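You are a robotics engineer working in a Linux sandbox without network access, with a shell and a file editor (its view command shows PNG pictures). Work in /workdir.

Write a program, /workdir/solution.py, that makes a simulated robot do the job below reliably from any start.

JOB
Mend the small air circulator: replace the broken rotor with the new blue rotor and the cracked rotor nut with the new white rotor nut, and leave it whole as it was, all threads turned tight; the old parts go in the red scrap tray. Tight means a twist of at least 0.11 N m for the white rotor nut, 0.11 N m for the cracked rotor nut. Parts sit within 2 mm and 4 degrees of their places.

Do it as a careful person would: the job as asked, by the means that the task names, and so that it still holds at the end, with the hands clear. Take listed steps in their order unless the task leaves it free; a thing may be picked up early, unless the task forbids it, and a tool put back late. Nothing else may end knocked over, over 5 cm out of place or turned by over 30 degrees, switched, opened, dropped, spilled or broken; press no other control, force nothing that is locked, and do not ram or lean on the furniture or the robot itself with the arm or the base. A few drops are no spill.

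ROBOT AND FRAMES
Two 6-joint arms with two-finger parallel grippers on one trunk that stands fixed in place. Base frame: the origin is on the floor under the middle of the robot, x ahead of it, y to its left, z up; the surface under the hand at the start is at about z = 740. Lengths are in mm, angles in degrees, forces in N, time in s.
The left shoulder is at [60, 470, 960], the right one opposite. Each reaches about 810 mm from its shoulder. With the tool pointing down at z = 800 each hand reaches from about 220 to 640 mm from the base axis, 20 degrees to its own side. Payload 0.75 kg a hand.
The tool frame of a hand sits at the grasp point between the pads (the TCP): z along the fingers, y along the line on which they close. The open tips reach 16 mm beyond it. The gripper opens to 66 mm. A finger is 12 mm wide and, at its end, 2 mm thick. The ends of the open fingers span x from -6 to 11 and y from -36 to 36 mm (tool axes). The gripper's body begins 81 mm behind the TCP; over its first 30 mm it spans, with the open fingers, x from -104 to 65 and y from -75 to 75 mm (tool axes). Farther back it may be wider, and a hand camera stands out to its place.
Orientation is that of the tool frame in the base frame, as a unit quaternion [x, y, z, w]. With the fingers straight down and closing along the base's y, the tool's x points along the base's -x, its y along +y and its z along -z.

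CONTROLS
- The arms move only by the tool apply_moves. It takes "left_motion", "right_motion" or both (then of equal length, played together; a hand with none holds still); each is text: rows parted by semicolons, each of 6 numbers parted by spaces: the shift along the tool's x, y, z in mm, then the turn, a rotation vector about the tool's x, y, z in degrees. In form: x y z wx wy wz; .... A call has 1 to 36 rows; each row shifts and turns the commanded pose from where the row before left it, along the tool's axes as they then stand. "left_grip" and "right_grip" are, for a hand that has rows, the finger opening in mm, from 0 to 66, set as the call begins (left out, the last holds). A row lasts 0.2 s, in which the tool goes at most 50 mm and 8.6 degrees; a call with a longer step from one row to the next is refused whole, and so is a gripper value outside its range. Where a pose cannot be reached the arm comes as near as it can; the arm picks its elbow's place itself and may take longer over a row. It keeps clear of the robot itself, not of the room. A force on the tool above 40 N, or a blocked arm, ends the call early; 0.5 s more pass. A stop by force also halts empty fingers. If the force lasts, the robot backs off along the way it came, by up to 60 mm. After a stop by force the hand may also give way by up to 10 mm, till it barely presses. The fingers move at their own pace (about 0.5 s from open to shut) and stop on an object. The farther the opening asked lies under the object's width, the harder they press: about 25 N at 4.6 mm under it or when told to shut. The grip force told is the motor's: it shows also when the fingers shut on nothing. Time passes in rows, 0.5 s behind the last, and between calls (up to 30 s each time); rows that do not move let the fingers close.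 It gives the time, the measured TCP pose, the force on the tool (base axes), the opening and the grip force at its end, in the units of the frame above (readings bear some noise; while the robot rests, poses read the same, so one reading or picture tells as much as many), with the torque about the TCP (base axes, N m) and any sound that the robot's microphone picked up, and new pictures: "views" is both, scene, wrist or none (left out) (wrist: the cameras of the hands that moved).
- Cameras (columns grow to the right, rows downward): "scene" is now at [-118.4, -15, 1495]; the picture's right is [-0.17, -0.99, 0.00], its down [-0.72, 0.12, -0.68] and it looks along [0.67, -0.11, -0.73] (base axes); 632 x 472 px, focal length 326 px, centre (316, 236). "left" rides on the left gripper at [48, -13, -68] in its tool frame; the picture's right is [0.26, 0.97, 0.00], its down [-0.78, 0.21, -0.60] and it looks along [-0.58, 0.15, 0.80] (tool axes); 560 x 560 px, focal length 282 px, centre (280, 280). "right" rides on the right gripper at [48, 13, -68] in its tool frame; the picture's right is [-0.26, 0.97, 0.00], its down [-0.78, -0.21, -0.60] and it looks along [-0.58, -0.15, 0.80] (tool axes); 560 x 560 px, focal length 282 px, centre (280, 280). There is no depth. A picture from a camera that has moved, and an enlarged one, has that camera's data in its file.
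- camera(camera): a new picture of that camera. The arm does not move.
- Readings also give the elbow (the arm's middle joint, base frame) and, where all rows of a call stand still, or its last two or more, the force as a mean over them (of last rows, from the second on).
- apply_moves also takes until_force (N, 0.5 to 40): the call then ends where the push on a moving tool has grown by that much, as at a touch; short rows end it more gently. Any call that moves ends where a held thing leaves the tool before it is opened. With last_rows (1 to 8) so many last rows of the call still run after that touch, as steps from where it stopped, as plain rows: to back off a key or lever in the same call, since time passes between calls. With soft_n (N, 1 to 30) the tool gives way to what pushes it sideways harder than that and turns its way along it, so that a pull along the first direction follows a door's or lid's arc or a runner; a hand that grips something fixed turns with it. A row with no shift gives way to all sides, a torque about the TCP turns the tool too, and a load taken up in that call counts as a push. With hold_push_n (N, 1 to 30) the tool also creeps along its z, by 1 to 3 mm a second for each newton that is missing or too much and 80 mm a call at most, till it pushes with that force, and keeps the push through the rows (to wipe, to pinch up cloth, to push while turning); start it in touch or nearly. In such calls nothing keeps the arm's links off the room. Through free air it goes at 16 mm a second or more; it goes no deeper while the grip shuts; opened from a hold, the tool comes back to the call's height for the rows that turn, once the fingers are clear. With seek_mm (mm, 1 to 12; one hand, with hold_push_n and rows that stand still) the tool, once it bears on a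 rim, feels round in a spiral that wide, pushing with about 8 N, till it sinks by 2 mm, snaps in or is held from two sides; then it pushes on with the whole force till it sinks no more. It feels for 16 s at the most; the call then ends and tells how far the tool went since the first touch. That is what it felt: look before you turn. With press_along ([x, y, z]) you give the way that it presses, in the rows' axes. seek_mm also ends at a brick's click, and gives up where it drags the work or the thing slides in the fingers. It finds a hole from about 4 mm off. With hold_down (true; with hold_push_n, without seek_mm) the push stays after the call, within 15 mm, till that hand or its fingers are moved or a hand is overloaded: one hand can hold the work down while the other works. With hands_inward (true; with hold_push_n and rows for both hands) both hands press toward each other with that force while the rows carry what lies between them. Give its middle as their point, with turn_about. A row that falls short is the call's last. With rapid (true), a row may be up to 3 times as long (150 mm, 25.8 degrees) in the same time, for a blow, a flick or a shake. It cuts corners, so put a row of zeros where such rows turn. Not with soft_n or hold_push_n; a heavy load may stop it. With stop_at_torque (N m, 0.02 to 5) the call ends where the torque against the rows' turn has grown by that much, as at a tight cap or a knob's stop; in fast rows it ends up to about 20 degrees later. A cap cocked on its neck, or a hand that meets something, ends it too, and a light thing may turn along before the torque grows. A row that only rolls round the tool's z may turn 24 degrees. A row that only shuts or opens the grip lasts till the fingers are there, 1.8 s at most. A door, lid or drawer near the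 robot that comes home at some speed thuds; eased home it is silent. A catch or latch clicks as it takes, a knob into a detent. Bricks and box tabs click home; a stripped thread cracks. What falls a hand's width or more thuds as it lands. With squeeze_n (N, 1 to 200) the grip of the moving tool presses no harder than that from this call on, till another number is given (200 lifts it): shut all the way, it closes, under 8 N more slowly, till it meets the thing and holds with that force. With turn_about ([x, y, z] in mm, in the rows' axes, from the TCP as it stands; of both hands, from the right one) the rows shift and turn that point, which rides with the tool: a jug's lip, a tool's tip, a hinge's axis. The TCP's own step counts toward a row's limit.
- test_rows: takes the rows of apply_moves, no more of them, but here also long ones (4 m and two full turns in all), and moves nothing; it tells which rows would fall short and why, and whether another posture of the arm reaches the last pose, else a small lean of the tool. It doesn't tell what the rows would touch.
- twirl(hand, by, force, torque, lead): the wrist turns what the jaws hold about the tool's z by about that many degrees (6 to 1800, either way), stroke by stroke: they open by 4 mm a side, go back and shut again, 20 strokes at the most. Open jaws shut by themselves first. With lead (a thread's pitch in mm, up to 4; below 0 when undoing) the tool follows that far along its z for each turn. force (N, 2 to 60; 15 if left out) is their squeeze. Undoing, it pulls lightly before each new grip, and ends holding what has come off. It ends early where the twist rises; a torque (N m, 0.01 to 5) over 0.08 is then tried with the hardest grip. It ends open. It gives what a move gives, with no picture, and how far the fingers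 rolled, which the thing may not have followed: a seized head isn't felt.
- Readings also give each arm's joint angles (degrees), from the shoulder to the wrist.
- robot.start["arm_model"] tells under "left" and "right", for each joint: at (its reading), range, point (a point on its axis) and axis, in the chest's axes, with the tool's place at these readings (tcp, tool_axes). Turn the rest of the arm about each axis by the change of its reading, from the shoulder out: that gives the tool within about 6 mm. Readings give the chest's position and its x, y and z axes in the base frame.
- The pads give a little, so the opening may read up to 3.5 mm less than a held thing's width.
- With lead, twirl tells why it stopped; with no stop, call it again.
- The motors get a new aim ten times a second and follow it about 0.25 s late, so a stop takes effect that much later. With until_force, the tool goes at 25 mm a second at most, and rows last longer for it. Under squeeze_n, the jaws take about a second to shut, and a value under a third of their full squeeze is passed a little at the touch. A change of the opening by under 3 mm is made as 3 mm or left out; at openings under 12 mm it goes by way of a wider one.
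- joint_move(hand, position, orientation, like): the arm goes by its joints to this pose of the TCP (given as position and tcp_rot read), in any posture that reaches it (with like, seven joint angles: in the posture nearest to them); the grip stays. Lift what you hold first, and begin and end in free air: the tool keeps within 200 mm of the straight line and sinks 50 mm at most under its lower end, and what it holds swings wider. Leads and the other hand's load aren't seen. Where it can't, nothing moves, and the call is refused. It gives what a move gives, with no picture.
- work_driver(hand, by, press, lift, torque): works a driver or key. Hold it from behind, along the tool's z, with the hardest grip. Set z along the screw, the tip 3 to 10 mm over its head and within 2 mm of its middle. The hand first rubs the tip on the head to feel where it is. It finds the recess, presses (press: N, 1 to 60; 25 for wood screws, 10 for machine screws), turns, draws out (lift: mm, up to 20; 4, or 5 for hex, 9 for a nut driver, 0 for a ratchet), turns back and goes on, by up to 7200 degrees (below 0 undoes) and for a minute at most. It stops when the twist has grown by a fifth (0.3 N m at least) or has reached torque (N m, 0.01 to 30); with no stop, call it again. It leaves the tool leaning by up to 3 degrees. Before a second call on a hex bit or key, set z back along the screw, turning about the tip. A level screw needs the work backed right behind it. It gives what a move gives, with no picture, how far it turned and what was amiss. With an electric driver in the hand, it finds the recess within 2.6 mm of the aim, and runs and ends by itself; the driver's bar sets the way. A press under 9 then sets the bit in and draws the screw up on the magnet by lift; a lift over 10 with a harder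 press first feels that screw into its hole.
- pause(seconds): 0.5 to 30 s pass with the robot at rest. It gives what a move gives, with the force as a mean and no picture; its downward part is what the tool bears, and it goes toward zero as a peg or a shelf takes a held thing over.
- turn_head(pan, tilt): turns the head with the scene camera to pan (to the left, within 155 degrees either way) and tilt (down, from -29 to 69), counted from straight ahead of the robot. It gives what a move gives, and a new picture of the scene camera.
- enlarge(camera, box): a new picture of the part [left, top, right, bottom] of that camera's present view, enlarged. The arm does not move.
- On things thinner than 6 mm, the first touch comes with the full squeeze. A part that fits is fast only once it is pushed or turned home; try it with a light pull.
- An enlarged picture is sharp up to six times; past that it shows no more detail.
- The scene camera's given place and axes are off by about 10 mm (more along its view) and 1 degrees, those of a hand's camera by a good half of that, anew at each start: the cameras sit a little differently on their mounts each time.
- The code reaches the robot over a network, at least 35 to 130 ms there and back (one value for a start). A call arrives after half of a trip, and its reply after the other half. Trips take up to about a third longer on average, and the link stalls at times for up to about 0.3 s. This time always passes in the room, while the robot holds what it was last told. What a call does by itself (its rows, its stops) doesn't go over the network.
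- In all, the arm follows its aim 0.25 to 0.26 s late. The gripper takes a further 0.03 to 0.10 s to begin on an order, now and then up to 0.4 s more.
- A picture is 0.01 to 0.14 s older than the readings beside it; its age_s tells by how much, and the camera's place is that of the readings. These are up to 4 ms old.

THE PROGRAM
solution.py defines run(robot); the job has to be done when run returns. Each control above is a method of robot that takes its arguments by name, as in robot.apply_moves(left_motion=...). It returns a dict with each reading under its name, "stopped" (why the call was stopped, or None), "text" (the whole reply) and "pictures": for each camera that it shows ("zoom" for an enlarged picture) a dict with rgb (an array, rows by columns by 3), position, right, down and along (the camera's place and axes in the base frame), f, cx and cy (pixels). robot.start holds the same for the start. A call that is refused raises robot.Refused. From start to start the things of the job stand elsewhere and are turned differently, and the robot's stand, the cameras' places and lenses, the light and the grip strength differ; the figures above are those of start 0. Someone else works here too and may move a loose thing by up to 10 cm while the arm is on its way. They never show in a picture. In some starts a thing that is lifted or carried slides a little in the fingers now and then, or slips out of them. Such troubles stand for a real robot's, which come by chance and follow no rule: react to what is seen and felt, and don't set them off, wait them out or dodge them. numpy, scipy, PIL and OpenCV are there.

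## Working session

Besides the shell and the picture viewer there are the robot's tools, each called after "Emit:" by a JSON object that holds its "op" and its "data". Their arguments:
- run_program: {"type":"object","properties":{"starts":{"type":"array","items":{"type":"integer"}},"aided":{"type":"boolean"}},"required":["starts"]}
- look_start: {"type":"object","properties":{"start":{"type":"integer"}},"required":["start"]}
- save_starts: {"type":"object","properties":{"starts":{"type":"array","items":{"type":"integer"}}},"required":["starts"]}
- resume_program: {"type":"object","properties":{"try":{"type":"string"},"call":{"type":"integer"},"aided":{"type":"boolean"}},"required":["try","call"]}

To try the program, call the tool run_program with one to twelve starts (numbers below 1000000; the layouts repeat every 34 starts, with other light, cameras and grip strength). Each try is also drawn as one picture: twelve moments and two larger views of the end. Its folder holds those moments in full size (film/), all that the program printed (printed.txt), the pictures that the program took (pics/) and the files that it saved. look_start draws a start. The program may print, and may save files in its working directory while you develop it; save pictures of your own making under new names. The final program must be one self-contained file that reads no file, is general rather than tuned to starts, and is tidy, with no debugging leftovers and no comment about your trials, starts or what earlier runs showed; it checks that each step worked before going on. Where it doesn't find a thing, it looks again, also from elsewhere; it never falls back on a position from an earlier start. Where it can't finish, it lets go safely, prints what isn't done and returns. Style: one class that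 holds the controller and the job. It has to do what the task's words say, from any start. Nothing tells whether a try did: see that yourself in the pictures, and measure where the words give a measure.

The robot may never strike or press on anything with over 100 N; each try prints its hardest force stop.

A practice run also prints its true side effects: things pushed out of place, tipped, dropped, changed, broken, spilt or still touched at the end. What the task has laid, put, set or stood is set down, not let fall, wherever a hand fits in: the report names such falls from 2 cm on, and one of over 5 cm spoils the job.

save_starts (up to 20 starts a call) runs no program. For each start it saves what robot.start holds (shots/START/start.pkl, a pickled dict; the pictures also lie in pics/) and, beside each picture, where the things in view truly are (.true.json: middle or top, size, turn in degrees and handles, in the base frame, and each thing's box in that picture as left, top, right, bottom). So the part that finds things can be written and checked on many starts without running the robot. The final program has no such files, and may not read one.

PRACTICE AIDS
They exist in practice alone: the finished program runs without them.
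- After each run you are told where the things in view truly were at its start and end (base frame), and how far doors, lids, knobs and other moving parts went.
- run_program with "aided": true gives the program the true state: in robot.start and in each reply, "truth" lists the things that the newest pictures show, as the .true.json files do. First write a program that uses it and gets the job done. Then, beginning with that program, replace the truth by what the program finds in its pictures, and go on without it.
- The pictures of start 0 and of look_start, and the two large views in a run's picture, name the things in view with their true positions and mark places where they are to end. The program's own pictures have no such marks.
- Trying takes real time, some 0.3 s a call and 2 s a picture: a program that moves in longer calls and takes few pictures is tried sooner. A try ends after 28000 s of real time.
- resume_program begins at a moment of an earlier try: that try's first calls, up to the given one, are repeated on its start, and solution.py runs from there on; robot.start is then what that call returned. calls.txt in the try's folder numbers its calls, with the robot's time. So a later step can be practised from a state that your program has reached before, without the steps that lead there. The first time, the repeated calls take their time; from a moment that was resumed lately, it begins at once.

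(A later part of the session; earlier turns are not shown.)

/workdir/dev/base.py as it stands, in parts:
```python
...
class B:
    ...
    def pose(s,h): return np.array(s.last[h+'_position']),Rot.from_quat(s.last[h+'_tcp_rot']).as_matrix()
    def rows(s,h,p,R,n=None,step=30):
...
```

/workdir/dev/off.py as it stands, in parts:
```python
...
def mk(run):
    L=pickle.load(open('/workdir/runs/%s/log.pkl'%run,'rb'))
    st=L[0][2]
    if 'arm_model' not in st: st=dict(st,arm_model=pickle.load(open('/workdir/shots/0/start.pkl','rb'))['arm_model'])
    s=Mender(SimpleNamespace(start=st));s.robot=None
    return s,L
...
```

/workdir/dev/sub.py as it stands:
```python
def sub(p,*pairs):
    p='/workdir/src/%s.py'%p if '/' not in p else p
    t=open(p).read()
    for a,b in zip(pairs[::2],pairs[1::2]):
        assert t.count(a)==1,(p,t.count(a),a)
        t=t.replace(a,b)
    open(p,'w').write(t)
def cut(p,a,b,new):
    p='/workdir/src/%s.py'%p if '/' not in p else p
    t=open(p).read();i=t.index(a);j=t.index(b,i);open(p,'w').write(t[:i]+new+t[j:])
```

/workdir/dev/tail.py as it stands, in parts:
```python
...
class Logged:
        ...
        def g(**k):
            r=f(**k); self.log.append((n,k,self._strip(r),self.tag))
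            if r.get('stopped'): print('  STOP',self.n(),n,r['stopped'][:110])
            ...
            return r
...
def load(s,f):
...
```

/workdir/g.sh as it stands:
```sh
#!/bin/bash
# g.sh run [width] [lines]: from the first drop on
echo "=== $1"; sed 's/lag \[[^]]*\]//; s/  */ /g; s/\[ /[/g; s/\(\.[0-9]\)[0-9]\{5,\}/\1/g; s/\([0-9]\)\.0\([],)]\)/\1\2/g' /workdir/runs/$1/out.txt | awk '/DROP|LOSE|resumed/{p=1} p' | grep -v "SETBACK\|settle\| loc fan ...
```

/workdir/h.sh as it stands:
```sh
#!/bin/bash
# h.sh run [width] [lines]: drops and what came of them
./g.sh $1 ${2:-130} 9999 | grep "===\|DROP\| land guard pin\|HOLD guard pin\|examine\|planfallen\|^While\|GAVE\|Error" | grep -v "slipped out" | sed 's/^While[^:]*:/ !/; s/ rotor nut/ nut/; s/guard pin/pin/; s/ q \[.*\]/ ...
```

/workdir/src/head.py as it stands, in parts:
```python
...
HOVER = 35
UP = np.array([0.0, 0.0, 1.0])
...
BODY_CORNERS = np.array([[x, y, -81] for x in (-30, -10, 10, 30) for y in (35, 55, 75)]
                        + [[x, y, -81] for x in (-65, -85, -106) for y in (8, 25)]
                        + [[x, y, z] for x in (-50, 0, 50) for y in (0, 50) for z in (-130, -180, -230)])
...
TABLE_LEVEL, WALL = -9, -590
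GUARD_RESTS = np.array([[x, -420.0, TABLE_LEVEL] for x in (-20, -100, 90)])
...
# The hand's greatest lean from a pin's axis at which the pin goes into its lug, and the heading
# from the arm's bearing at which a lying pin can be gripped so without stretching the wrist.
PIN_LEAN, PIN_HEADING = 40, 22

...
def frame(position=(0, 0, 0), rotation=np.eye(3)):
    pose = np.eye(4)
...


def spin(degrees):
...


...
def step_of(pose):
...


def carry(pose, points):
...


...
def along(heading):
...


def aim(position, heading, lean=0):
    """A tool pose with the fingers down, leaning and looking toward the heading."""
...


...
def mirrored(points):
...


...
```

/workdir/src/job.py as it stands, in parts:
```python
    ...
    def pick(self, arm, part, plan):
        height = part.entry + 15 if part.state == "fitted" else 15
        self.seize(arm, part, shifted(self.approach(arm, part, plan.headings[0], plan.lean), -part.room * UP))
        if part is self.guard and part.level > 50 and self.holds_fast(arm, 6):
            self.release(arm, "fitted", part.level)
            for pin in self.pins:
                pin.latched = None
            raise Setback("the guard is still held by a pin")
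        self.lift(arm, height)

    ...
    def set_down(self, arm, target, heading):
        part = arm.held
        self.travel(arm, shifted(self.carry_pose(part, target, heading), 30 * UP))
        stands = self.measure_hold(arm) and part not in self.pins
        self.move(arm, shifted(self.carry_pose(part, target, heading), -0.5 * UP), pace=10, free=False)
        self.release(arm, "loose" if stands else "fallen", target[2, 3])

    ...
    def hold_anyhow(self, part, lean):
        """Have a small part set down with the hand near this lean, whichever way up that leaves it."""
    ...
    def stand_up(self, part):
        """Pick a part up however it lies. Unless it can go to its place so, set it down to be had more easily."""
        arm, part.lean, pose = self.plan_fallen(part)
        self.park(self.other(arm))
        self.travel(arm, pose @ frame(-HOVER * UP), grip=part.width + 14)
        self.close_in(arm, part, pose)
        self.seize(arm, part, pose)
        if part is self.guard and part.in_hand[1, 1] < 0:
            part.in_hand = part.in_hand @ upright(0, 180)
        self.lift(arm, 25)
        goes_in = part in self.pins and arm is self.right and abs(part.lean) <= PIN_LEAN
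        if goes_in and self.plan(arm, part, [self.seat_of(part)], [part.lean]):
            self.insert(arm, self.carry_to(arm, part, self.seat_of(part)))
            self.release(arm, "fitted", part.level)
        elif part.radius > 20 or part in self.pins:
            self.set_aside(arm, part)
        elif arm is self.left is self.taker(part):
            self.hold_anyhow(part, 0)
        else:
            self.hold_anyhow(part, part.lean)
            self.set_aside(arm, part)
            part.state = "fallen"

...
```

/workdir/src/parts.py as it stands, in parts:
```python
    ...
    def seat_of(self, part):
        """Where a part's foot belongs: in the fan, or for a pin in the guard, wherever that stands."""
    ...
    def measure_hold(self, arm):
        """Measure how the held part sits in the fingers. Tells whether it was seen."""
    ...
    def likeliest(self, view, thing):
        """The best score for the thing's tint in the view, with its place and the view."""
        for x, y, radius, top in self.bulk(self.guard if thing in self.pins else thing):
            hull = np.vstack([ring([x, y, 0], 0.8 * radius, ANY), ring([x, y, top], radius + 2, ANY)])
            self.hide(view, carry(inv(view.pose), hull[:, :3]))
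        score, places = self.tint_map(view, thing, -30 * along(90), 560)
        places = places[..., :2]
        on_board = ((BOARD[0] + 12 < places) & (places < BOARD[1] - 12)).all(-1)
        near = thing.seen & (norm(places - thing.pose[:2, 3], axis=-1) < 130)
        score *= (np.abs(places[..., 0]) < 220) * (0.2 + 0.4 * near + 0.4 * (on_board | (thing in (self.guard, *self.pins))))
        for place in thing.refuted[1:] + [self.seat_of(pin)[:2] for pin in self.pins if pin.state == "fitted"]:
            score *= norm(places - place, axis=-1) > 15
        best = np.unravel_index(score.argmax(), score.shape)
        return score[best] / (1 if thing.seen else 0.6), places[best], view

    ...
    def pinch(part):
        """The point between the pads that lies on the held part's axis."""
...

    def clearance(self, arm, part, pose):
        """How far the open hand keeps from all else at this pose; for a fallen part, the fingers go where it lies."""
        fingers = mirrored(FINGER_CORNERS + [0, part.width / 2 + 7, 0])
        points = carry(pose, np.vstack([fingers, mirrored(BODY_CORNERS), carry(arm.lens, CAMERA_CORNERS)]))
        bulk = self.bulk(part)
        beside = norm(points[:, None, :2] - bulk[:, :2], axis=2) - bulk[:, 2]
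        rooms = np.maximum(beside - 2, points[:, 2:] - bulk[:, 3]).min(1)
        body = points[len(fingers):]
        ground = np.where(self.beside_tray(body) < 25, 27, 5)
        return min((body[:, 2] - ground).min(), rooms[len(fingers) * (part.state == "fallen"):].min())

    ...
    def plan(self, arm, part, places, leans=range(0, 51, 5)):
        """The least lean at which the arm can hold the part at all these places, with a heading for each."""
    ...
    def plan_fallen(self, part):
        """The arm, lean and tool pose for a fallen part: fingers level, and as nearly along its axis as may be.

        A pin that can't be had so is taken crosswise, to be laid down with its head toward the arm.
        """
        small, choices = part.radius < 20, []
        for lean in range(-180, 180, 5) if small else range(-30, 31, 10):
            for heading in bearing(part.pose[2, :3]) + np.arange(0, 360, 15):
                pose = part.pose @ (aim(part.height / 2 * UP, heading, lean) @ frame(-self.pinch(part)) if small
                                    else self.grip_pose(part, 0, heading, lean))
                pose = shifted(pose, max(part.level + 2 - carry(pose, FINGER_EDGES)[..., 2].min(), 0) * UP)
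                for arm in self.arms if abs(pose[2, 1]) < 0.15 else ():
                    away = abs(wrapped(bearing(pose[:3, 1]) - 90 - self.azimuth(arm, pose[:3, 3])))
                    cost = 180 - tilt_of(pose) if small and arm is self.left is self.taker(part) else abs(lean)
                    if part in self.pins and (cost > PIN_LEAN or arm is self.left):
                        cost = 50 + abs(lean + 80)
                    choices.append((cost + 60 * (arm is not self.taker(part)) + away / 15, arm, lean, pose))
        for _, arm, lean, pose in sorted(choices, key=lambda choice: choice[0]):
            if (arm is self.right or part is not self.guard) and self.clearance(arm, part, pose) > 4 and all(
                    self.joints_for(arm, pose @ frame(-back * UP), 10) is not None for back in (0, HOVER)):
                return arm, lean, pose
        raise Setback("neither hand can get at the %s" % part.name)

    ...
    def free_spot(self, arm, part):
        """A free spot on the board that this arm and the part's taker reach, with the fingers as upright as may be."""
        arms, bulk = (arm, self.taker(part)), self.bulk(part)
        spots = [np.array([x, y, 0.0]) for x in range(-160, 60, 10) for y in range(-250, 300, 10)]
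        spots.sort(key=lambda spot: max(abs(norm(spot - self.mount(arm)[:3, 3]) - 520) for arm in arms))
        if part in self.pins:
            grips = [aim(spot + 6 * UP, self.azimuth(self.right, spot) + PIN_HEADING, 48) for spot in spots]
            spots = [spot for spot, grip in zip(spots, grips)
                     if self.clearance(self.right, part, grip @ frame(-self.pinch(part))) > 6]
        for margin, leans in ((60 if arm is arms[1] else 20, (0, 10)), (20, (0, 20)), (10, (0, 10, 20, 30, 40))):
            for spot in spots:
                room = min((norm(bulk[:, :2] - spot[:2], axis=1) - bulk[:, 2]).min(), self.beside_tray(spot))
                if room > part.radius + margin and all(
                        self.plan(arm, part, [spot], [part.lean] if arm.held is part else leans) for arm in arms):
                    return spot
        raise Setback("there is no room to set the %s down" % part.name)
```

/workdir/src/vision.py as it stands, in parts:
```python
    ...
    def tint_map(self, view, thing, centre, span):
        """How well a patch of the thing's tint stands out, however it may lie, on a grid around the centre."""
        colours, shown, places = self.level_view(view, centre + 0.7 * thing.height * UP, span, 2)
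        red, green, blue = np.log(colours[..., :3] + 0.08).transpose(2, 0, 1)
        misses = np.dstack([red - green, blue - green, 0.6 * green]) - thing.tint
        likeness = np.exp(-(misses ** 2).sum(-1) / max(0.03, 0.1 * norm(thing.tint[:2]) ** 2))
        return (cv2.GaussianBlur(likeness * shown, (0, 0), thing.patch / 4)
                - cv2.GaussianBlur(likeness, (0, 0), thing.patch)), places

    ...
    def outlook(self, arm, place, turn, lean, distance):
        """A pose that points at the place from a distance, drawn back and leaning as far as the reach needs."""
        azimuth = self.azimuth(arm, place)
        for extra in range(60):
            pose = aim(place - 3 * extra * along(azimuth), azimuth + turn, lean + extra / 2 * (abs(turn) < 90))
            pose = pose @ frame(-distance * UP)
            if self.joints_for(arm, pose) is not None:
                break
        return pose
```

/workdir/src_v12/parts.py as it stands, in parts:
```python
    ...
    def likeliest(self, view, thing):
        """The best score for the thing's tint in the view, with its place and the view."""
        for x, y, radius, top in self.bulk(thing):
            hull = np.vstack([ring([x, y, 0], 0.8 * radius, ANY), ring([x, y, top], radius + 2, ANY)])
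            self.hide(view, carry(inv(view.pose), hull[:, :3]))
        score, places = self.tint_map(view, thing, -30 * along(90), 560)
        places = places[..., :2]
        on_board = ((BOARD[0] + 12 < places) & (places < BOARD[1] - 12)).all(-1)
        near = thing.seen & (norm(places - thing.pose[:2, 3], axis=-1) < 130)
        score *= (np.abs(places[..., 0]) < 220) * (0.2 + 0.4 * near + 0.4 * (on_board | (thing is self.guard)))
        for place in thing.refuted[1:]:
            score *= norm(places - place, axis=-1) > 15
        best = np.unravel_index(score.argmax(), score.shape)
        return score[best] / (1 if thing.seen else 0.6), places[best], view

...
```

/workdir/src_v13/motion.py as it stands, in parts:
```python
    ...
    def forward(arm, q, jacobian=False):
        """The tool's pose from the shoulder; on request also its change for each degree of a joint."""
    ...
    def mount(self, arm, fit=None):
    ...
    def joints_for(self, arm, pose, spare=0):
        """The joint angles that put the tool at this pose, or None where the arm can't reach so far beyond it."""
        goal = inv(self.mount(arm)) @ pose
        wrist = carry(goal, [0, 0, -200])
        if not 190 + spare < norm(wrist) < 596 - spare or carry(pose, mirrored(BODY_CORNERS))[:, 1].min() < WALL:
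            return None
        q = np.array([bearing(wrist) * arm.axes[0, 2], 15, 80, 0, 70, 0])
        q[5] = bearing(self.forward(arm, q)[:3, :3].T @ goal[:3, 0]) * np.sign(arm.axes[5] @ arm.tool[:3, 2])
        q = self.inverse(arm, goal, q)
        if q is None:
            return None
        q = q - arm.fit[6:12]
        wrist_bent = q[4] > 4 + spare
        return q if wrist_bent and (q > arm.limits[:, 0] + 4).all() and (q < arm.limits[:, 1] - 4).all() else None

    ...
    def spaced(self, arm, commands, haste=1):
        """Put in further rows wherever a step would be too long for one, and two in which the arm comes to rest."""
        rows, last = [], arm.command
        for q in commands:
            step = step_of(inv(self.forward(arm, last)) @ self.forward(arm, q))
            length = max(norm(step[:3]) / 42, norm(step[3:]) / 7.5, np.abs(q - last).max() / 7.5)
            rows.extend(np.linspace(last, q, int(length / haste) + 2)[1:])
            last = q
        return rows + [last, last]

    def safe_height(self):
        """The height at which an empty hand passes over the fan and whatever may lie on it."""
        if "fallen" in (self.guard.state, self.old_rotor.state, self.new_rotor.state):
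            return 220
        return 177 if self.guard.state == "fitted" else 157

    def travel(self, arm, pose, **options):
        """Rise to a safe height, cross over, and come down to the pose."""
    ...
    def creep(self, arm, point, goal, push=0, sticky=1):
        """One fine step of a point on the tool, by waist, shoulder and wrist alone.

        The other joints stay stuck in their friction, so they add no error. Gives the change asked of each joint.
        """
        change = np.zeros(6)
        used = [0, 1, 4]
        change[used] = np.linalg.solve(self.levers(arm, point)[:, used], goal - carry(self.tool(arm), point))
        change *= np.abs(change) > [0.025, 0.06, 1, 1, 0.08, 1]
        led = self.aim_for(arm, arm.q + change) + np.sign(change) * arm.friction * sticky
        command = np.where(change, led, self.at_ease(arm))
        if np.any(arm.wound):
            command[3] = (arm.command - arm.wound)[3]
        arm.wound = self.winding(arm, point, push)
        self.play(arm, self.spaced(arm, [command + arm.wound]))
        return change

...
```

Emit:
{"op": "run_program", "data": {"starts": [310,1,5,7,22,6,9,11], "aided": true}}

```text
start 310: the program ran to its end; ended at 1634 s after 801 calls; force stops 0; side effects: none; picture: runs/093_start310/film.png
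truly, at the start (base frame, mm): blue rotor middle [570.0, -61.0, 763.0], turned -90.0 degrees; front guard middle [520.0, -235.0, 864.0], turned -90.0 degrees; white rotor nut middle [428.0, -437.0, 758.0], turned -89.0 degrees; guard pin middle [520.0, -143.0, 854.0], turned -90.0 degrees; guard pin middle [520.0, -327.0, 854.0], turned -90.0 degrees; broken rotor middle [513.0, -238.0, 835.0], turned -90.0 degrees; red scrap tray top [500.0, 119.0, 753.0], turned -90.0 degrees; red scrap tray middle [500.0, 119.0, 760.0], turned -90.0 degrees; small fan body middle [520.0, -235.0, 804.0], turned -90.0 degrees; fan parts board middle [500.0, -170.0, 750.0], turned -90.0 degrees
truly, at the end (base frame, mm): blue rotor middle [570.0, -61.0, 763.0], turned -90.0 degrees; front guard middle [420.0, -656.0, 761.0], turned 101.0 degrees; white rotor nut middle [428.0, -437.0, 758.0], turned -89.0 degrees; guard pin middle [807.0, -446.0, 752.0], turned 12.0 degrees; guard pin middle [516.0, -556.0, 747.0], turned 59.0 degrees; broken rotor middle [513.0, -238.0, 835.0], turned -90.0 degrees; cracked rotor nut middle [520.0, -235.0, 858.0], turned -90.0 degrees; red scrap tray top [500.0, 119.0, 753.0], turned -90.0 degrees

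start 1: the program ran to its end; ended at 1348 s after 729 calls; force stops 0; side effects: none; picture: runs/093_start1/film.png
truly, at the start (base frame, mm): blue rotor middle [470.0, 89.0, 763.0], turned -90.0 degrees; front guard middle [420.0, -85.0, 864.0], turned -90.0 degrees; white rotor nut middle [379.0, -235.0, 758.0], turned -95.0 degrees; guard pin middle [420.0, 7.0, 854.0], turned -90.0 degrees; guard pin middle [420.0, -177.0, 854.0], turned -90.0 degrees; broken rotor middle [413.0, -88.0, 835.0], turned -90.0 degrees; cracked rotor nut middle [420.0, -85.0, 858.0], turned -90.0 degrees; red scrap tray top [400.0, 269.0, 753.0], turned -90.0 degrees; fan parts board middle [400.0, -20.0, 750.0], turned -90.0 degrees; small fan body middle [420.0, -85.0, 804.0], turned -90.0 degrees; red scrap tray middle [400.0, 269.0, 760.0], turned -90.0 degrees; small air circulator leaflet middle [699.0, -115.0, 873.0], turned -93.0 degrees
truly, at the end (base frame, mm): blue rotor middle [470.0, 89.0, 763.0], turned -90.0 degrees; front guard middle [420.0, -84.0, 864.0], turned -90.0 degrees; white rotor nut middle [379.0, -235.0, 758.0], turned -95.0 degrees; guard pin middle [420.0, -177.0, 854.0], turned 56.0 degrees; guard pin middle [420.0, 7.0, 854.0], turned 56.0 degrees; broken rotor middle [413.0, -88.0, 835.0], turned -90.0 degrees; cracked rotor nut middle [420.0, -85.0, 858.0], turned -90.0 degrees; red scrap tray top [400.0, 269.0, 753.0], turned -90.0 degrees; small fan body middle [420.0, -85.0, 804.0], turned -90.0 degrees; fan parts board middle [400.0, -20.0, 750.0], turned -90.0 degrees; small air circulator leaflet middle [699.0, -115.0, 873.0], turned -93.0 degrees; red scrap tray middle [400.0, 269.0, 760.0], turned -90.0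 degrees

start 5: the program ran to its end; ended at 1156 s after 635 calls; force stops 0; side effects: none; picture: runs/093_start5/film.png
truly, at the start (base frame, mm): blue rotor middle [520.0, 39.0, 763.0], turned -90.0 degrees; front guard middle [470.0, -135.0, 864.0], turned -90.0 degrees; white rotor nut middle [303.0, -200.0, 758.0], turned 144.0 degrees; guard pin middle [470.0, -43.0, 854.0], turned -90.0 degrees; guard pin middle [470.0, -227.0, 854.0], turned -90.0 degrees; broken rotor middle [463.0, -138.0, 835.0], turned -90.0 degrees; cracked rotor nut middle [470.0, -135.0, 858.0], turned -90.0 degrees; red scrap tray top [450.0, 219.0, 753.0], turned -90.0 degrees; small fan body middle [470.0, -135.0, 804.0], turned -90.0 degrees; red scrap tray middle [450.0, 219.0, 760.0], turned -90.0 degrees; fan parts board middle [450.0, -70.0, 750.0], turned -90.0 degrees
truly, at the end (base frame, mm): blue rotor middle [520.0, 39.0, 763.0], turned -90.0 degrees; front guard middle [470.0, -134.0, 864.0], turned -90.0 degrees; white rotor nut middle [303.0, -200.0, 758.0], turned 144.0 degrees; guard pin middle [470.0, -227.0, 854.0], turned -102.0 degrees; broken rotor middle [463.0, -138.0, 835.0], turned -90.0 degrees; cracked rotor nut middle [470.0, -135.0, 858.0], turned -90.0 degrees; red scrap tray top [450.0, 219.0, 753.0], turned -90.0 degrees; small fan body middle [470.0, -135.0, 804.0], turned -90.0 degrees; fan parts board middle [450.0, -70.0, 750.0], turned -90.0 degrees; small air circulator leaflet middle [751.0, -91.0, 873.0], turned -91.0 degrees; red scrap tray middle [450.0, 219.0, 760.0], turned -90.0 degrees

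start 7: the program ran to its end; ended at 1593 s after 803 calls; force stops 0; side effects: none; picture: runs/093_start7/film.png
truly, at the start (base frame, mm): blue rotor middle [520.0, 139.0, 763.0], turned -90.0 degrees; front guard middle [470.0, -35.0, 864.0], turned -90.0 degrees; white rotor nut middle [310.0, -227.0, 758.0], turned 81.0 degrees; guard pin middle [470.0, 57.0, 854.0], turned -90.0 degrees; guard pin middle [470.0, -127.0, 854.0], turned -90.0 degrees; broken rotor middle [463.0, -38.0, 835.0], turned -90.0 degrees; cracked rotor nut middle [470.0, -35.0, 858.0], turned -90.0 degrees; red scrap tray top [450.0, 319.0, 753.0], turned -90.0 degrees; small fan body middle [470.0, -35.0, 804.0], turned -90.0 degrees; fan parts board middle [450.0, 30.0, 750.0], turned -90.0 degrees; red scrap tray middle [450.0, 319.0, 760.0], turned -90.0 degrees
truly, at the end (base frame, mm): blue rotor middle [520.0, 139.0, 763.0], turned -90.0 degrees; front guard middle [561.0, -454.0, 761.0], turned -90.0 degrees; white rotor nut middle [310.0, -227.0, 758.0], turned 81.0 degrees; guard pin middle [560.0, -361.0, 753.0], turned 135.0 degrees; guard pin middle [561.0, -546.0, 753.0], turned -101.0 degrees; broken rotor middle [462.0, -38.0, 835.0], turned -90.0 degrees; cracked rotor nut middle [470.0, -35.0, 858.0], turned -90.0 degrees; red scrap tray top [450.0, 319.0, 753.0], turned -90.0 degrees; red scrap tray middle [450.0, 319.0, 760.0], turned -90.0 degrees

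start 22: the program ran to its end; ended at 1267 s after 636 calls; force stops 0; side effects: sf pin1 on the floor; picture: runs/093_start22/film.png
truly, at the start (base frame, mm): blue rotor middle [570.0, -11.0, 763.0], turned -90.0 degrees; front guard middle [520.0, -185.0, 864.0], turned -90.0 degrees; white rotor nut middle [405.0, -328.0, 758.0], turned -147.0 degrees; guard pin middle [520.0, -93.0, 854.0], turned -90.0 degrees; guard pin middle [520.0, -277.0, 854.0], turned -90.0 degrees; broken rotor middle [513.0, -188.0, 835.0], turned -90.0 degrees; red scrap tray top [500.0, 169.0, 753.0], turned -90.0 degrees; small fan body middle [520.0, -185.0, 804.0], turned -90.0 degrees; red scrap tray middle [500.0, 169.0, 760.0], turned -90.0 degrees; fan parts board middle [500.0, -120.0, 750.0], turned -90.0 degrees
truly, at the end (base frame, mm): blue rotor middle [570.0, -11.0, 763.0], turned -90.0 degrees; front guard middle [496.0, -604.0, 768.0], turned -91.0 degrees; white rotor nut middle [405.0, -328.0, 758.0], turned -147.0 degrees; guard pin middle [427.0, -596.0, 753.0], turned 73.0 degrees; broken rotor middle [513.0, -188.0, 835.0], turned -90.0 degrees; cracked rotor nut middle [520.0, -185.0, 858.0], turned -90.0 degrees; red scrap tray top [500.0, 169.0, 753.0], turned -90.0 degrees; red scrap tray middle [500.0, 169.0, 760.0], turned -90.0 degrees; small fan body middle [520.0, -185.0, 804.0], turned -90.0 degrees

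start 6: the program ran to its end; ended at 1053 s after 533 calls; force stops 3, the hardest at 53 N; side effects: none; picture: runs/093_start6/film.png
truly, at the start (base frame, mm): blue rotor middle [470.0, 89.0, 763.0], turned -90.0 degrees; front guard middle [420.0, -85.0, 864.0], turned -90.0 degrees; white rotor nut middle [457.0, -262.0, 758.0], turned -146.0 degrees; guard pin middle [420.0, 7.0, 854.0], turned -90.0 degrees; guard pin middle [420.0, -177.0, 854.0], turned -90.0 degrees; broken rotor middle [413.0, -88.0, 835.0], turned -90.0 degrees; cracked rotor nut middle [420.0, -85.0, 858.0], turned -90.0 degrees; red scrap tray top [400.0, 269.0, 753.0], turned -90.0 degrees; small fan body middle [420.0, -85.0, 804.0], turned -90.0 degrees; red scrap tray middle [400.0, 269.0, 760.0], turned -90.0 degrees; fan parts board middle [400.0, -20.0, 750.0], turned -90.0 degrees
truly, at the end (base frame, mm): blue rotor middle [470.0, 89.0, 763.0], turned -90.0 degrees; front guard middle [510.0, -506.0, 761.0], turned -89.0 degrees; white rotor nut middle [457.0, -262.0, 758.0], turned -145.0 degrees; guard pin middle [512.0, -600.0, 752.0], turned -96.0 degrees; guard pin middle [234.0, -519.0, 747.0], turned -47.0 degrees; broken rotor middle [409.0, -92.0, 835.0], turned -79.0 degrees; cracked rotor nut middle [415.0, -88.0, 858.0], turned -81.0 degrees; red scrap tray top [400.0, 269.0, 753.0], turned -90.0 degrees; red scrap tray middle [400.0, 269.0, 760.0], turned -90.0 degrees; small fan body middle [415.0, -88.0, 804.0], turned -81.0 degrees

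start 9: the program ran to its end; ended at 558 s after 312 calls; force stops 0; side effects: sf body was pushed out of place; picture: runs/093_start9/film.png
truly, at the start (base frame, mm): blue rotor middle [470.0, -11.0, 763.0], turned -90.0 degrees; front guard middle [420.0, -185.0, 864.0], turned -90.0 degrees; white rotor nut middle [427.0, -346.0, 758.0], turned 66.0 degrees; guard pin middle [420.0, -93.0, 854.0], turned -90.0 degrees; guard pin middle [420.0, -277.0, 854.0], turned -90.0 degrees; broken rotor middle [413.0, -188.0, 835.0], turned -90.0 degrees; red scrap tray top [400.0, 169.0, 753.0], turned -90.0 degrees; small fan body middle [420.0, -185.0, 804.0], turned -90.0 degrees; fan parts board middle [400.0, -120.0, 750.0], turned -90.0 degrees; red scrap tray middle [400.0, 169.0, 760.0], turned -90.0 degrees; small air circulator leaflet middle [708.0, -196.0, 873.0], turned -97.0 degrees
truly, at the end (base frame, mm): blue rotor middle [470.0, -11.0, 763.0], turned -90.0 degrees; front guard middle [314.0, -602.0, 761.0], turned -92.0 degrees; white rotor nut middle [427.0, -346.0, 758.0], turned 66.0 degrees; guard pin middle [312.0, -695.0, 753.0], turned -16.0 degrees; guard pin middle [261.0, -39.0, 756.0], turned 162.0 degrees; broken rotor middle [452.0, -234.0, 835.0], turned -57.0 degrees; cracked rotor nut middle [456.0, -228.0, 858.0], turned -56.0 degrees; red scrap tray top [400.0, 169.0, 753.0], turned -90.0 degrees; red scrap tray middle [400.0, 169.0, 760.0], turned -90.0 degrees

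start 11: the program ran to its end; ended at 1413 s after 801 calls; force stops 0; side effects: none; picture: runs/093_start11/film.png
truly, at the start (base frame, mm): blue rotor middle [371.0, 56.0, 763.0], turned 97.0 degrees; front guard middle [420.0, -135.0, 864.0], turned -90.0 degrees; white rotor nut middle [273.0, -216.0, 758.0], turned -54.0 degrees; guard pin middle [420.0, -43.0, 854.0], turned -90.0 degrees; guard pin middle [420.0, -227.0, 854.0], turned -90.0 degrees; broken rotor middle [413.0, -138.0, 835.0], turned -90.0 degrees; cracked rotor nut middle [420.0, -135.0, 858.0], turned -90.0 degrees; red scrap tray top [400.0, 219.0, 753.0], turned -90.0 degrees; fan parts board middle [400.0, -70.0, 750.0], turned -90.0 degrees; small fan body middle [420.0, -135.0, 804.0], turned -90.0 degrees; red scrap tray middle [400.0, 219.0, 760.0], turned -90.0 degrees; small air circulator leaflet middle [714.0, -107.0, 873.0], turned -92.0 degrees
truly, at the end (base frame, mm): blue rotor middle [371.0, 56.0, 763.0], turned 97.0 degrees; front guard middle [321.0, -557.0, 761.0], turned -93.0 degrees; white rotor nut middle [273.0, -216.0, 758.0], turned -54.0 degrees; guard pin middle [470.0, -293.0, 756.0], turned -152.0 degrees; guard pin middle [326.0, -512.0, 752.0], turned 47.0 degrees; broken rotor middle [413.0, -138.0, 835.0], turned -90.0 degrees; cracked rotor nut middle [420.0, -135.0, 858.0], turned -90.0 degrees; red scrap tray top [400.0, 219.0, 753.0], turned -90.0 degrees; small fan body middle [420.0, -135.0, 804.0], turned -90.0 degrees; fan parts board middle [400.0, -70.0, 750.0], turned -90.0 degrees; small air circulator leaflet middle [714.0, -107.0, 873.0], turned -92.0 degrees; red scrap tray middle [400.0, 219.0, 760.0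], turned -90.0 degrees
```

```bash
cd /workdir; for r in 310 7 22 6 9 11; do ./h.sh 093_start$r 105 200 | grep -v NOHOLD | sed 's/planfallen //; s/ room.*//; s/examine //; s/ T \[.*//' | head -24; done
```

```text
=== 093_start310
DROP 139 guard [-9.4 -197.3 140.5]
160 guard s0.99 mid [-8. -192.3 29.3] t6
right rel 0 tool tilt 6
199 pin s0.84 mid [-11. -324. -1.3] t83
right rel -80 tool tilt 3
229 pin s0.88 mid [8.5 -218.3 8.2] t82
right rel -30 tool tilt 52
273 land pin n29 z0 11 at [-0.2 0.3 0.4 0. ] end [-0.5 0.4 -9.1 0. ] F4
296 pin s0.90 mid [-114.8 -83.6 8.4] t81
right rel -35 tool tilt 46
339 land pin n29 z0 12 at [0.3 0.3 0.4 -0. ] end [-0. 0.5 -6.9 -0. ] F6
363 land pin [0.3 -0.7 0. ] n19 z0 14 at [0.8 -1.7 0.4 -0. ] end [0.4 -1.4 -0.5 -0. ] F4
395 land pin [-0.7 -0.7 0. ] n27 z0 14 at [-1.9 2. -0.6 -0. ] end [-2.8 2.2 -7.2 -0. ] F6
DROP 427 guard [-6.5 -83.2 138.9]
452 guard s0.78 mid [8.4 -113.1 80.5] t42
right rel 0 tool tilt 42
! the right hand finds no way to hold the guard.
494 pin s0.15 mid [-1.1 -6. 81.5] t128
509 pin s0.97 mid [-13. -226.2 13.8] t180
right rel -130 tool tilt 50
541 pin s0.82 mid [10.7 -220.2 8.4] t79
right rel -30 tool tilt 49
589 land pin n31 z0 13 at [-0.2 0.3 -0.3 0. ] end [0.5 -0.5 -7.7 0. ] F5
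=== 093_start7
DROP 122 guard [-12.6 -231.5 108.1]
145 guard s0.87 mid [-14.7 -231.1 21.3] t0
right rel 0 tool tilt 0
178 guard s0.91 mid [-99.4 -420.4 12.1] t0
right rel 0 tool tilt 0
210 guard s0.91 mid [91.4 -419.9 12.4] t0
right rel 0 tool tilt 0
241 guard s0.90 mid [-20.1 -419.8 12.1] t0
right rel 0 tool tilt 0
273 guard s0.91 mid [-100.5 -420.6 12. ] t0
right rel 0 tool tilt 0
312 pin s0.93 mid [42.3 -142.8 7.9] t80
right rel -30 tool tilt 50
358 land pin n30 z0 11 at [0.2 0. -0.1 -0. ] end [-0.3 0.5 -8.3 -0. ] F4
DROP 388 guard [-6.4 -204.9 140.7]
409 guard s0.83 mid [-6.9 -204.7 21.3] t0
right rel 0 tool tilt 0
445 guard s0.74 mid [-18.9 -420. 12.2] t0
right rel 0 tool tilt 0
477 guard s0.75 mid [-98.1 -420.2 12. ] t0
right rel 0 tool tilt 0
508 guard s0.74 mid [89. -420.2 12.2] t0
right rel 0 tool tilt 0
=== 093_start22
DROP 127 guard [-5.3 -196.2 136.9]
148 guard s0.99 mid [-5.3 -197.1 21. ] t0
right rel 0 tool tilt 0
192 pin s0.85 mid [-182.3 -32.7 7.8] t79
right rel -80 tool tilt 1
223 pin s0.88 mid [12.8 -244.5 8.2] t81
right rel -30 tool tilt 51
! the fingers met something on the way to the pin.
268 pin s0.90 mid [12.7 -244.8 8. ] t81
right rel -30 tool tilt 51
310 land pin n27 z0 11 at [-0.9 -0.4 0.3 0. ] end [-0.1 -0.2 -7.3 0. ] F9
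333 pin s0.47 mid [-100.9 -512.4 5.5] t19
369 guard s1.00 mid [-89.8 -412.4 11.5] t0
right rel 0 tool tilt 0
! the guard isn't seen on its rest.
410 guard s0.99 mid [-21. -421.3 18.8] t5
right rel 0 tool tilt 5
444 pin s0.20 mid [-3.8 -4.1 84.9] t119
473 pin s0.13 mid [-2.9 7.2 67.4] t132
533 pin s0.54 mid [-91.2 -411.4 3.4] t179
! the guard isn't where it was seen.
! the guard isn't seen on its rest.
579 guard s0.98 mid [-17.5 -423.4 24.1] t10
=== 093_start6
DROP 123 guard [-6.1 -173.3 139.4]
154 guard s0.86 mid [-6. -175.6 70.9] t35
right rel 0 tool tilt 35
196 pin s0.73 mid [-10.8 -75.3 9.1] t82
right rel -30 tool tilt 52
! the right arm was stopped on its way.
235 pin s0.69 mid [-11.1 -75.4 8.6] t83
right rel -35 tool tilt 48
! the right arm was stopped on its way.
274 pin s0.67 mid [-6.8 -76.8 8.1] t79
right rel -30 tool tilt 49
! the right arm was stopped on its way.
312 pin s0.63 mid [-6.3 -78. 8.7] t81
right rel -30 tool tilt 51
362 land pin n33 z0 13 at [-0.1 -0.3 0.5 -0. ] end [-0.8 -1. -10.2 -0. ] F6
386 pin s0.53 mid [-103.7 -513.1 1.9] t18
right rel 0 tool tilt 18
430 land pin n28 z0 11 at [-0.7 0.8 0.3 -0. ] end [-0.1 -1.5 -9.8 -0. ] F7
! the guard isn't seen on its rest.
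457 guard s0.88 mid [-99. -232.4 20.6] t1
right rel 0 tool tilt 1
3  ! the right arm can't reach a place it needs.
GAVE UP
=== 093_start9
DROP 122 guard [-8.8 -230.2 126.5]
143 guard s1.00 mid [-5.5 -227.2 29.5] t6
right rel 0 tool tilt 6
180 pin s0.82 mid [-58.8 -143.3 8. ] t82
right rel -30 tool tilt 52
221 land pin n27 z0 11 at [-0.4 0.1 0.3 -0. ] end [-1.6 1.2 -9.5 -0. ] F3
244 pin s0.95 mid [151.9 -225.3 1.5] t101
right rel -80 tool tilt 21
278 pin s0.89 mid [-159.4 146. 8.4] t81
right rel -30 tool tilt 51
! the robot refused a call (row 1 steps farther than a row can; nothing moved).
! the robot refused a call (row 30 steps farther than a row can; nothing moved)
! the robot refused a call (row 14 steps farther than a row can; nothing moved)
2  ! the robot refused a call (row 22 steps farther than a row can; nothing moved)
! the robot refused a call (row 13 steps farther than a row can; nothing moved)
! the robot refused a call (row 22 steps farther than a row can; nothing moved)
GAVE UP
=== 093_start11
DROP 119 guard [-10.6 -229.9 85. ]
142 guard s0.93 mid [-10.5 -229.7 21.4] t0
right rel 0 tool tilt 0
190 pin s0.96 mid [-101.1 -327.2 3.8] t2
right rel 0 tool tilt 2
! the right arm can't reach a place it needs.
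240 pin s0.77 mid [58.3 -175.5 7.7] t80
right rel -80 tool tilt 0
283 pin s0.95 mid [38.3 -173. 13.1] t180
right rel -130 tool tilt 50
315 pin s0.89 mid [51. -176.9 7.6] t80
right rel -30 tool tilt 50
358 land pin n28 z0 12 at [1. 0.2 -0.1 0. ] end [0.3 0.7 -3.6 0. ] F4
386 land pin [0.3 -0.7 0. ] n23 z0 11 at [-0.4 -0.4 0.4 0. ] end [-2. -1.2 -5.7 0. ] F14
413 land pin [0.3 -0.7 0. ] n22 z0 12 at [1.6 -0.8 0.4 0. ] end [0.7 -1. -0.8 0. ] F4
442 land pin [-0.3 -0.7 0. ] n24 z0 11 at [-1.1 -0.1 0.7 0. ] end [-0.8 -0.6 -4.5 0. ] F6
472 land pin [-1.3 0. 0. ] n25 z0 12 at [-1.6 1.2 -0. 0. ] end [-1.8 0.6 -4.4 0. ] F6
497 land pin [1. 1.3 0. ] n20 z0 11 at [1.3 0.5 0.2 0. ] end [2.1 -0.3 -1. 0. ] F5
524 land pin [-1.3 0.7 0. ] n22 z0 12 at [0.4 1.1 0.1 0. ] end [-0.9 0.4 -3.2 0. ] F13
! the pin doesn't go into its place.
557 pin s0.85 mid [105.6 -277.5 7.8] t80
right rel -30 tool tilt 50
599 land pin n25 z0 12 at [-0.4 0.6 0.3 0. ] end [-0.5 -0.4 -3.8 0. ] F10
```

```bash
cd /workdir && grep -A14 -m1 ' 315 examine' runs/093_start11/out.txt | cut -c1-190; ls runs/093_start11/o_3[2-9]*jpg; grep -A14 -m1 ' 278 examine' runs/093_start9/out.txt | cut -c1-170;  grep -A8 -m1 ' 190 examine' runs/093_start11/out.txt | cut -c1-170; grep -A8 -m1 ' 457 examine' runs/093_start6/out.txt | cut -c1-170
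```

```text
   315 examine guard pin s0.89 mid [  51.  -176.9    7.6] t80 T [([51.0, -177.0, 7.0], 81), ([-94.0, -377.0, 3.0], 180)]
   planfallen right rel -30 tool tilt 50 q [  11.   32.  132.  144.   36. -168.] room 8
   322 lower [  51.2 -176.9   11.7] to 11.2/1: [  51.2 -176.9]
   shut 323 pt [  51.3 -176.9   11.8] lag [-0.   0.  -0.  -0.   0.2  0.3] F [ 0.8  0.8 -0.4] Mz -0.02 gap 15.6
   328 hold guard pin h22 s0.96 o0 d [-0.1 -2.2 -0.1] [-1.  -0.1  1.6] [-102.2 -510.7   21.3] y37.6 t2.2 T [-103, -511, 22] y262 t1
   329 NOLOC guard h14 s0.18 o1 [-100.7 -419.9   -9. ] y-71.0 t0.1 T [-101, -419, -9] y0 t0
   358 land guard pin  n28 z0 12 at [ 1.   0.2 -0.1  0. ] end [ 0.3  0.7 -3.6  0. ] F4
   361 hold guard pin h22 s1.00 o0 d [ 0.  -0.4  0. ] [-0.1  0.  -0.1] [ -97.3 -511.5   25.2] y37.8 t0.8 T [-98, -511, 26] y263 t1
   362 NOLOC guard h12 s0.18 o0 [-103.1 -413.    -9.1] y8.9 t0.1 T [-101, -419, -9] y0 t0
   386 land guard pin [ 0.3 -0.7  0. ] n23 z0 11 at [-0.4 -0.4  0.4  0. ] end [-2.  -1.2 -5.7  0. ] F14
   389 hold guard pin h21 s1.00 o0 d [-0.  -0.5 -0. ] [-0.2 -0.  -0.1] [-100.4 -512.3   23.7] y37.3 t0.8 T [-101, -512, 24] y262 t1
   390 NOLOC guard h17 s0.25 o1 [-101.1 -422.    -8.9] y-83.1 t0.1 T [-101, -421, -9] y-1 t0
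   413 land guard pin [ 0.3 -0.7  0. ] n22 z0 12 at [ 1.6 -0.8  0.4  0. ] end [ 0.7 -1.  -0.8  0. ] F4
   416 hold guard pin h21 s1.00 o0 d [-0.  -0.6 -0. ] [-0.1  0.  -0.3] [ -99.9 -511.    24.5] y37.8 t0.8 T [-100, -511, 25] y263 t2
   417 NOLOC guard h17 s0.25 o1 [ -98.9 -422.    -8.9] y-71.0 t0.1 T [-99, -422, -9] y-3 t0
runs/093_start11/o_328_held_guard_pin.jpg
runs/093_start11/o_329_guard.jpg
runs/093_start11/o_361_held_guard_pin.jpg
runs/093_start11/o_362_guard.jpg
runs/093_start11/o_389_held_guard_pin.jpg
runs/093_start11/o_390_guard.jpg
   278 examine guard pin s0.89 mid [-159.4  146.     8.4] t81 T [([-108.0, -510.0, 4.0], 5), ([-159.0, 146.0, 7.0], 81)]
   planfallen right rel -30 tool tilt 51 q [  57.   35.  125.  134.   31. -161.] room 7
  SETBACK 292 []
While taking off the guard: the robot refused a call (row 1 steps farther than a row can; nothing moved).
== dump s0_r2_01 call 292 t 543.4
While taking off the guard: the robot refused a call (row 30 steps farther than a row can; nothing moved).
== dump s0_r3_01 call 295 t 552.5
While taking off the guard: the robot refused a call (row 14 steps farther than a row can; nothing moved).
== dump s0_r4_01 call 296 t 553.6
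While taking off the guard: the robot refused a call (row 22 steps farther than a row can; nothing moved).
== dump s0_r5_01 call 297 t 554.5
While taking off the guard: the robot refused a call (row 22 steps farther than a row can; nothing moved).
== dump s0_r6_01 call 298 t 555.5
While taking off the guard: the robot refused a call (row 13 steps farther than a row can; nothing moved).
== dump s0_r7_01 call 299 t 556.5
   190 examine guard pin s0.96 mid [-101.1 -327.2    3.8] t2 T [([-101.0, -327.0, 3.0], 0), ([-94.0, -377.0, 3.0], 180)]
   planfallen right rel 0 tool tilt 2 q [  3.  14. 141.  -4.  25.   6.] room 42
   198 lower [-100.3 -327.5    5.5] to 3.8/1: 5.2/12.8 [-100.4 -326.9]
   shut 199 pt [-100.8 -326.6    4.2] lag [ 0.1  0.6  0.2  0.2 -0.  -0.3] F [-1.3  0.3  7. ] Mz -0.04 gap 13.7
   204 hold guard pin h33 s1.00 o2 d [ 0.3  7.2 -0. ] [-1.6 -0.3  0.6] [ -99.5 -508.6   23.4] y91.1 t7.3 T [-100, -507, 23] y97 t8
   205 loc guard h44 s0.64 o0 [-100.7 -420.2   -8.6] y-0.0 t0.1 T [-101, -419, -9] y0 t0
  SETBACK 205 []
While taking off the guard: the right arm can't reach a place it needs.
== dump s0_r2_01 call 205 t 410.5
   457 examine guard s0.88 mid [ -99.  -232.4   20.6] t1 T [([-99.0, -233.0, 21.0], 0)]
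   planfallen right rel 0 tool tilt 1 q [ 33.  13. 131.  -4.  34.   4.] room 53
   462 lower [-100.3 -231.9   38.1] to 37.6/1: [-100.3 -231.9]
   shut 463 pt [ -99.3 -232.3   38.1] lag [ 0.   0.   0.  -0.2 -0.1  0.1] F [-1.2  0.2  0.8] Mz 0.10 gap 40.3
   472 hold guard h72 s0.69 o4 d [-0.5  3.7  2.2] [-1.4  0.   2.2] [  89.3 -418.5   17.6] y-2.2 t3.9 T [89, -420, 20] y-1 t1
   480 loc guard h129 s0.81 o3 [  89.5 -420.6   -9.8] y1.9 t0.3 T [90, -421, -9] y1 t0
   480 loc guard h164 s0.84 o4 [  89.9 -420.5  -10.5] y1.3 t0.1 T [90, -421, -9] y1 t0
   search guard pin [-194.  -431.5   -9. ] y1.9 t0.0 T [92, -515, -11] y-6 t13 [-186, -434, -14] y43 t81
  SETBACK 491 []
```

```bash
cd /workdir && cat > /tmp/e.py <<'E'
exec(open('/workdir/dev/sub.py').read())
sub('head','PIN_LEAN, PIN_HEADING = 40, 22','PIN_LEAN, PIN_HEADING = 40, 110','can be gripped so without stretching the wrist.','can be gripped so with the wrist well bent.')
sub('motion','''        if not 190 + spare < norm(wrist) < 596 - spare or carry(pose, mirrored(BODY_CORNERS))[:, 1].min() < WALL:''',
'''        if not 190 + spare < norm(wrist) < 596 - spare or carry(pose, mirrored(BODY_CORNERS))[:, 1].min() < WALL + spare:''',
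'wrist_bent = q[4] > 4 + spare','wrist_bent = q[4] > 4 + spare and abs(q[3]) < 75 - spare',
'''        change *= np.abs(change) > [0.025, 0.06, 1, 1, 0.08, 1]
''','''        change = np.clip(change, -4, 4) * (np.abs(change) > [0.025, 0.06, 1, 1, 0.08, 1])
''')
cut('motion','        rows, last = [], arm.command\n','    def safe_height','''        rows, ahead = [arm.command], list(commands)
        while ahead:
            step = step_of(inv(self.forward(arm, rows[-1])) @ self.forward(arm, ahead[0]))
            length = max(norm(step[:3]) / 42, norm(step[3:]) / 7.5, np.abs(ahead[0] - rows[-1]).max() / 7.5)
            if length < haste:
                rows.append(ahead.pop(0))
            else:
                ahead[:1] = np.linspace(rows[-1], ahead[0], int(length / haste) + 2)[1:]
        return rows[1:] + [rows[-1]] * 2

''')
sub('vision','''        return (cv2.GaussianBlur(likeness * shown,''','''        for pin in self.pins:
            shown &= (pin.state != "fitted") | (norm((places - self.seat_of(pin))[..., :2], axis=-1) > 24)
        return (cv2.GaussianBlur(likeness * shown,''',
'''        """A pose that points at the place from a distance, drawn back and leaning as far as the reach needs."""
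        azimuth = self.azimuth(arm, place)
        for extra in range(60):
''','''        """A pose that points at the place from a distance, shifted and leaning as far as the reach needs."""
        azimuth = self.azimuth(arm, place)
        for extra in np.arange(60) * np.sign(norm(place - self.mount(arm)[:3, 3]) - 400):
''')
sub('parts','''        for place in thing.refuted[1:] + [self.seat_of(pin)[:2] for pin in self.pins if pin.state == "fitted"]:''','''        for place in thing.refuted[1:]:''',
'''    def clearance(self, arm, part, pose):
        """How far the open hand keeps from all else at this pose; for a fallen part, the fingers go where it lies."""''',
'''    def clearance(self, arm, part, pose, body_only=False):
        """How far the open hand keeps from all else at this pose."""''',
'rooms[len(fingers) * (part.state == "fallen"):]','rooms[len(fingers) * body_only:]',
'''            if (arm is self.right or part is not self.guard) and self.clearance(arm, part, pose) > 4 and all(
                    self.joints_for(arm, pose @ frame(-back * UP), 10) is not None for back in (0, HOVER)):
''','''            if (arm is self.right or part is not self.guard) and all(
                    self.clearance(arm, part, stop, stop is pose) > 4 and self.joints_for(arm, stop, 10) is not None
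                    for stop in (pose, pose @ frame(-2 * HOVER * UP))):
''',
'''                     if self.clearance(self.right, part, grip @ frame(-self.pinch(part))) > 6]''',
'''                     if self.clearance(self.right, part, grip) > 6 and (
                         arm is self.left or self.joints_for(arm, grip @ frame(-2 * HOVER * UP), 14) is not None)]''',
'''[aim(spot + 6 * UP, self.azimuth(self.right, spot) + PIN_HEADING, 48) for''','''[aim(spot + 13 * UP, self.azimuth(self.right, spot) + PIN_HEADING, 48) for''')
sub('job','self.travel(arm, pose @ frame(-HOVER * UP), grip=part.width + 14)','self.travel(arm, pose @ frame(-2 * HOVER * UP), grip=part.width + 14)',
'stands = self.measure_hold(arm) and part not in self.pins','stands = (self.measure_hold(arm) or part is self.guard) and part not in self.pins')
E
python3 /tmp/e.py; cat > /tmp/t.py <<'E'
exec(open('/workdir/dev/off.py').read())
import time
for run,d in (('092_start22','s0_r2_01'),('092_start30','s0_r1_01'),('092_start1','s0_r2_06'),('092_start0','s0_r2_01'),('093_start7','s0_r1_01'),('093_start310','s0_r1_01'),('093_start9','s0_r1_01')):
    s,L=mk(run);load(s,run+'/'+d);pin=s.pins[0];arm=s.right
    for rest in GUARD_RESTS:
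        s.guard.state='loose';s.guard.pose=frame(rest);s.guard.level=-9
        arm.held=pin;pin.state='held';s.hold_anyhow(pin,0);t=time.time()
        ins=[(lambda p:p and round(p.headings[0]))(s.plan(arm,p,[s.seat_of(p)],[l])) for p in s.pins if not setattr(p,'state','held') for l in(-30,0)]
        spot=s.free_spot(arm,pin);h=s.plan(arm,pin,[spot],[0]).headings[0];arm.held=None
        o=[]
        for dh in (-15,0,15):
            pin.state='fallen';pin.level=0;pin.pose=frame(spot+8*UP,spin(81*along(h+dh-90)))@frame(-12.5*UP)
            a,l,P=s.plan_fallen(pin);o.append((a.name[0],l,*s.joints_for(a,P)[3:5].round().astype(int).tolist()))
        print(run[9:],spot[:2],round(h),*o,ins)
E
python3 /tmp/t.py
```

```text
Traceback (most recent call last):
  File "/tmp/t.py", line 9, in <module>
    spot=s.free_spot(arm,pin);h=s.plan(arm,pin,[spot],[0]).headings[0];arm.held=None
  File "<string>", line 1295, in free_spot
Setback: there is no room to set the guard pin down
```

```bash
cd /workdir && cat > /tmp/t2.py <<'E'
exec(open('/workdir/dev/off.py').read())
for run,d in (('092_start22','s0_r2_01'),('092_start1','s0_r2_06')):
  s,L=mk(run);load(s,run+'/'+d);pin=s.pins[0];arm=s.right
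  s.guard.state='loose';s.guard.pose=frame(GUARD_RESTS[0]);s.guard.level=-9
  for H in (110,70,-70,-110,150):
    n=[0,0,0]
    for x in range(-160,60,10):
        for y in range(-250,300,10):
            spot=np.array([x,y,0.]);g=aim(spot+13*UP,s.azimuth(arm,spot)+H,48)
            a=s.clearance(arm,pin,g)>6;b=s.joints_for(arm,g@frame(-70*UP),14) is not None
            n=np.add(n,[a,b,a and b])
    print(run,H,n,s.clearance(arm,pin,aim(np.array([300,-300,13.]),0,48)))
E
python3 /tmp/t2.py
```

```text
092_start22 110 [  0 427   0] 5.490887858091689
092_start22 70 [  0 937   0] 5.490887858091689
092_start22 -70 [  0 937   0] 5.490887858091689
092_start22 -110 [  0 427   0] 5.490887858091689
092_start22 150 [  0 152   0] 5.490887858091689
092_start1 110 [  0 508   0] 5.490887858091689
092_start1 70 [  0 880   0] 5.490887858091689
092_start1 -70 [  0 880   0] 5.490887858091689
092_start1 -110 [  0 508   0] 5.490887858091689
092_start1 150 [  0 245   0] 5.490887858091689
```

```bash
cd /workdir && sed -i 's/PIN_HEADING, 48) for/PIN_HEADING, 46) for/' src/parts.py && python3 /tmp/t.py
```

```text
22 [  10. -240.] 116 ('r', -80, 0, 53) ('r', -80, -1, 54) ('r', -80, -1, 54) [63, 78, -65, -80]
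22 [  10. -240.] 116 ('r', -30, 45, 82) ('r', -35, 35, 91) ('r', -80, -1, 54) [73, 88, -67, -82]
22 [  10. -240.] 116 ('r', -80, 0, 53) ('r', -80, -1, 54) ('r', -80, -1, 54) [83, None, -94, -79]
30 [ -40. -230.] 116 ('r', -80, 6, 55) ('r', -80, 5, 56) ('r', -80, 5, 56) [65, 80, -66, -81]
30 [ -40. -250.] 114 ('r', -80, 6, 55) ('r', -80, 5, 55) ('r', -80, 5, 56) [61, 91, -67, -82]
30 [ -40. -250.] 114 ('r', -30, 50, 84) ('r', -35, 40, 93) ('r', -80, 5, 56) [114, None, -125, None]
1 [  50. -160.] 139 ('r', -30, 42, 80) ('r', -30, 34, 93) ('r', -70, 5, 61) [70, 85, -65, -80]
1 [  50. -160.] 139 ('r', -30, 42, 80) ('r', -30, 34, 93) ('r', -70, 5, 61) [65, 80, -62, -92]
1 [  50. -160.] 139 ('r', -30, 42, 80) ('r', -30, 34, 93) ('r', -70, 5, 61) [60, 90, -67, -82]
0 [  50. -160.] 119 ('r', -30, 46, 81) ('r', -30, 38, 93) ('r', -70, 9, 62) [70, 85, -73, -88]
0 [  50. -160.] 119 ('r', -30, 46, 81) ('r', -30, 38, 93) ('r', -70, 9, 62) [63, 78, -62, -92]
0 [  50. -160.] 119 ('r', -30, 46, 81) ('r', -30, 38, 93) ('r', -70, 9, 62) [61, 91, -70, -85]
7 [  20. -220.] 137 ('r', -30, 46, 80) ('r', -35, 36, 88) ('r', -80, 1, 51) [64, 79, -59, -89]
7 [  20. -220.] 137 ('r', -30, 46, 80) ('r', -35, 36, 88) ('r', -80, 1, 51) [61, 91, -71, -86]
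7 [  20. -220.] 137 ('r', -80, 1, 51) ('r', -40, 33, 84) ('r', -80, 1, 51) [66, 81, -63, -78]
310 [  10. -220.] 112 ('r', -80, 3, 54) ('r', -80, 3, 54) ('r', -80, 3, 55) [73, 88, -72, -87]
310 [  10. -220.] 112 ('r', -30, 48, 83) ('r', -35, 38, 91) ('r', -80, 3, 55) [68, 83, -60, -90]
310 [  10. -220.] 112 ('r', -30, 48, 83) ('r', -80, 3, 54) ('r', -80, 3, 55) [93, None, -100, -85]
9 [  50. -240.] 117 ('r', -80, -1, 40) ('r', -30, 36, 82) ('r', -30, 28, 92) [71, 86, -67, -82]
9 [  50. -240.] 117 ('r', -30, 44, 72) ('r', -30, 36, 82) ('r', -30, 28, 92) [63, 78, -69, -84]
9 [  50. -240.] 117 ('r', -80, -1, 40) ('r', -80, -1, 40) ('r', -80, -1, 41) [63, 78, -65, -80]
```

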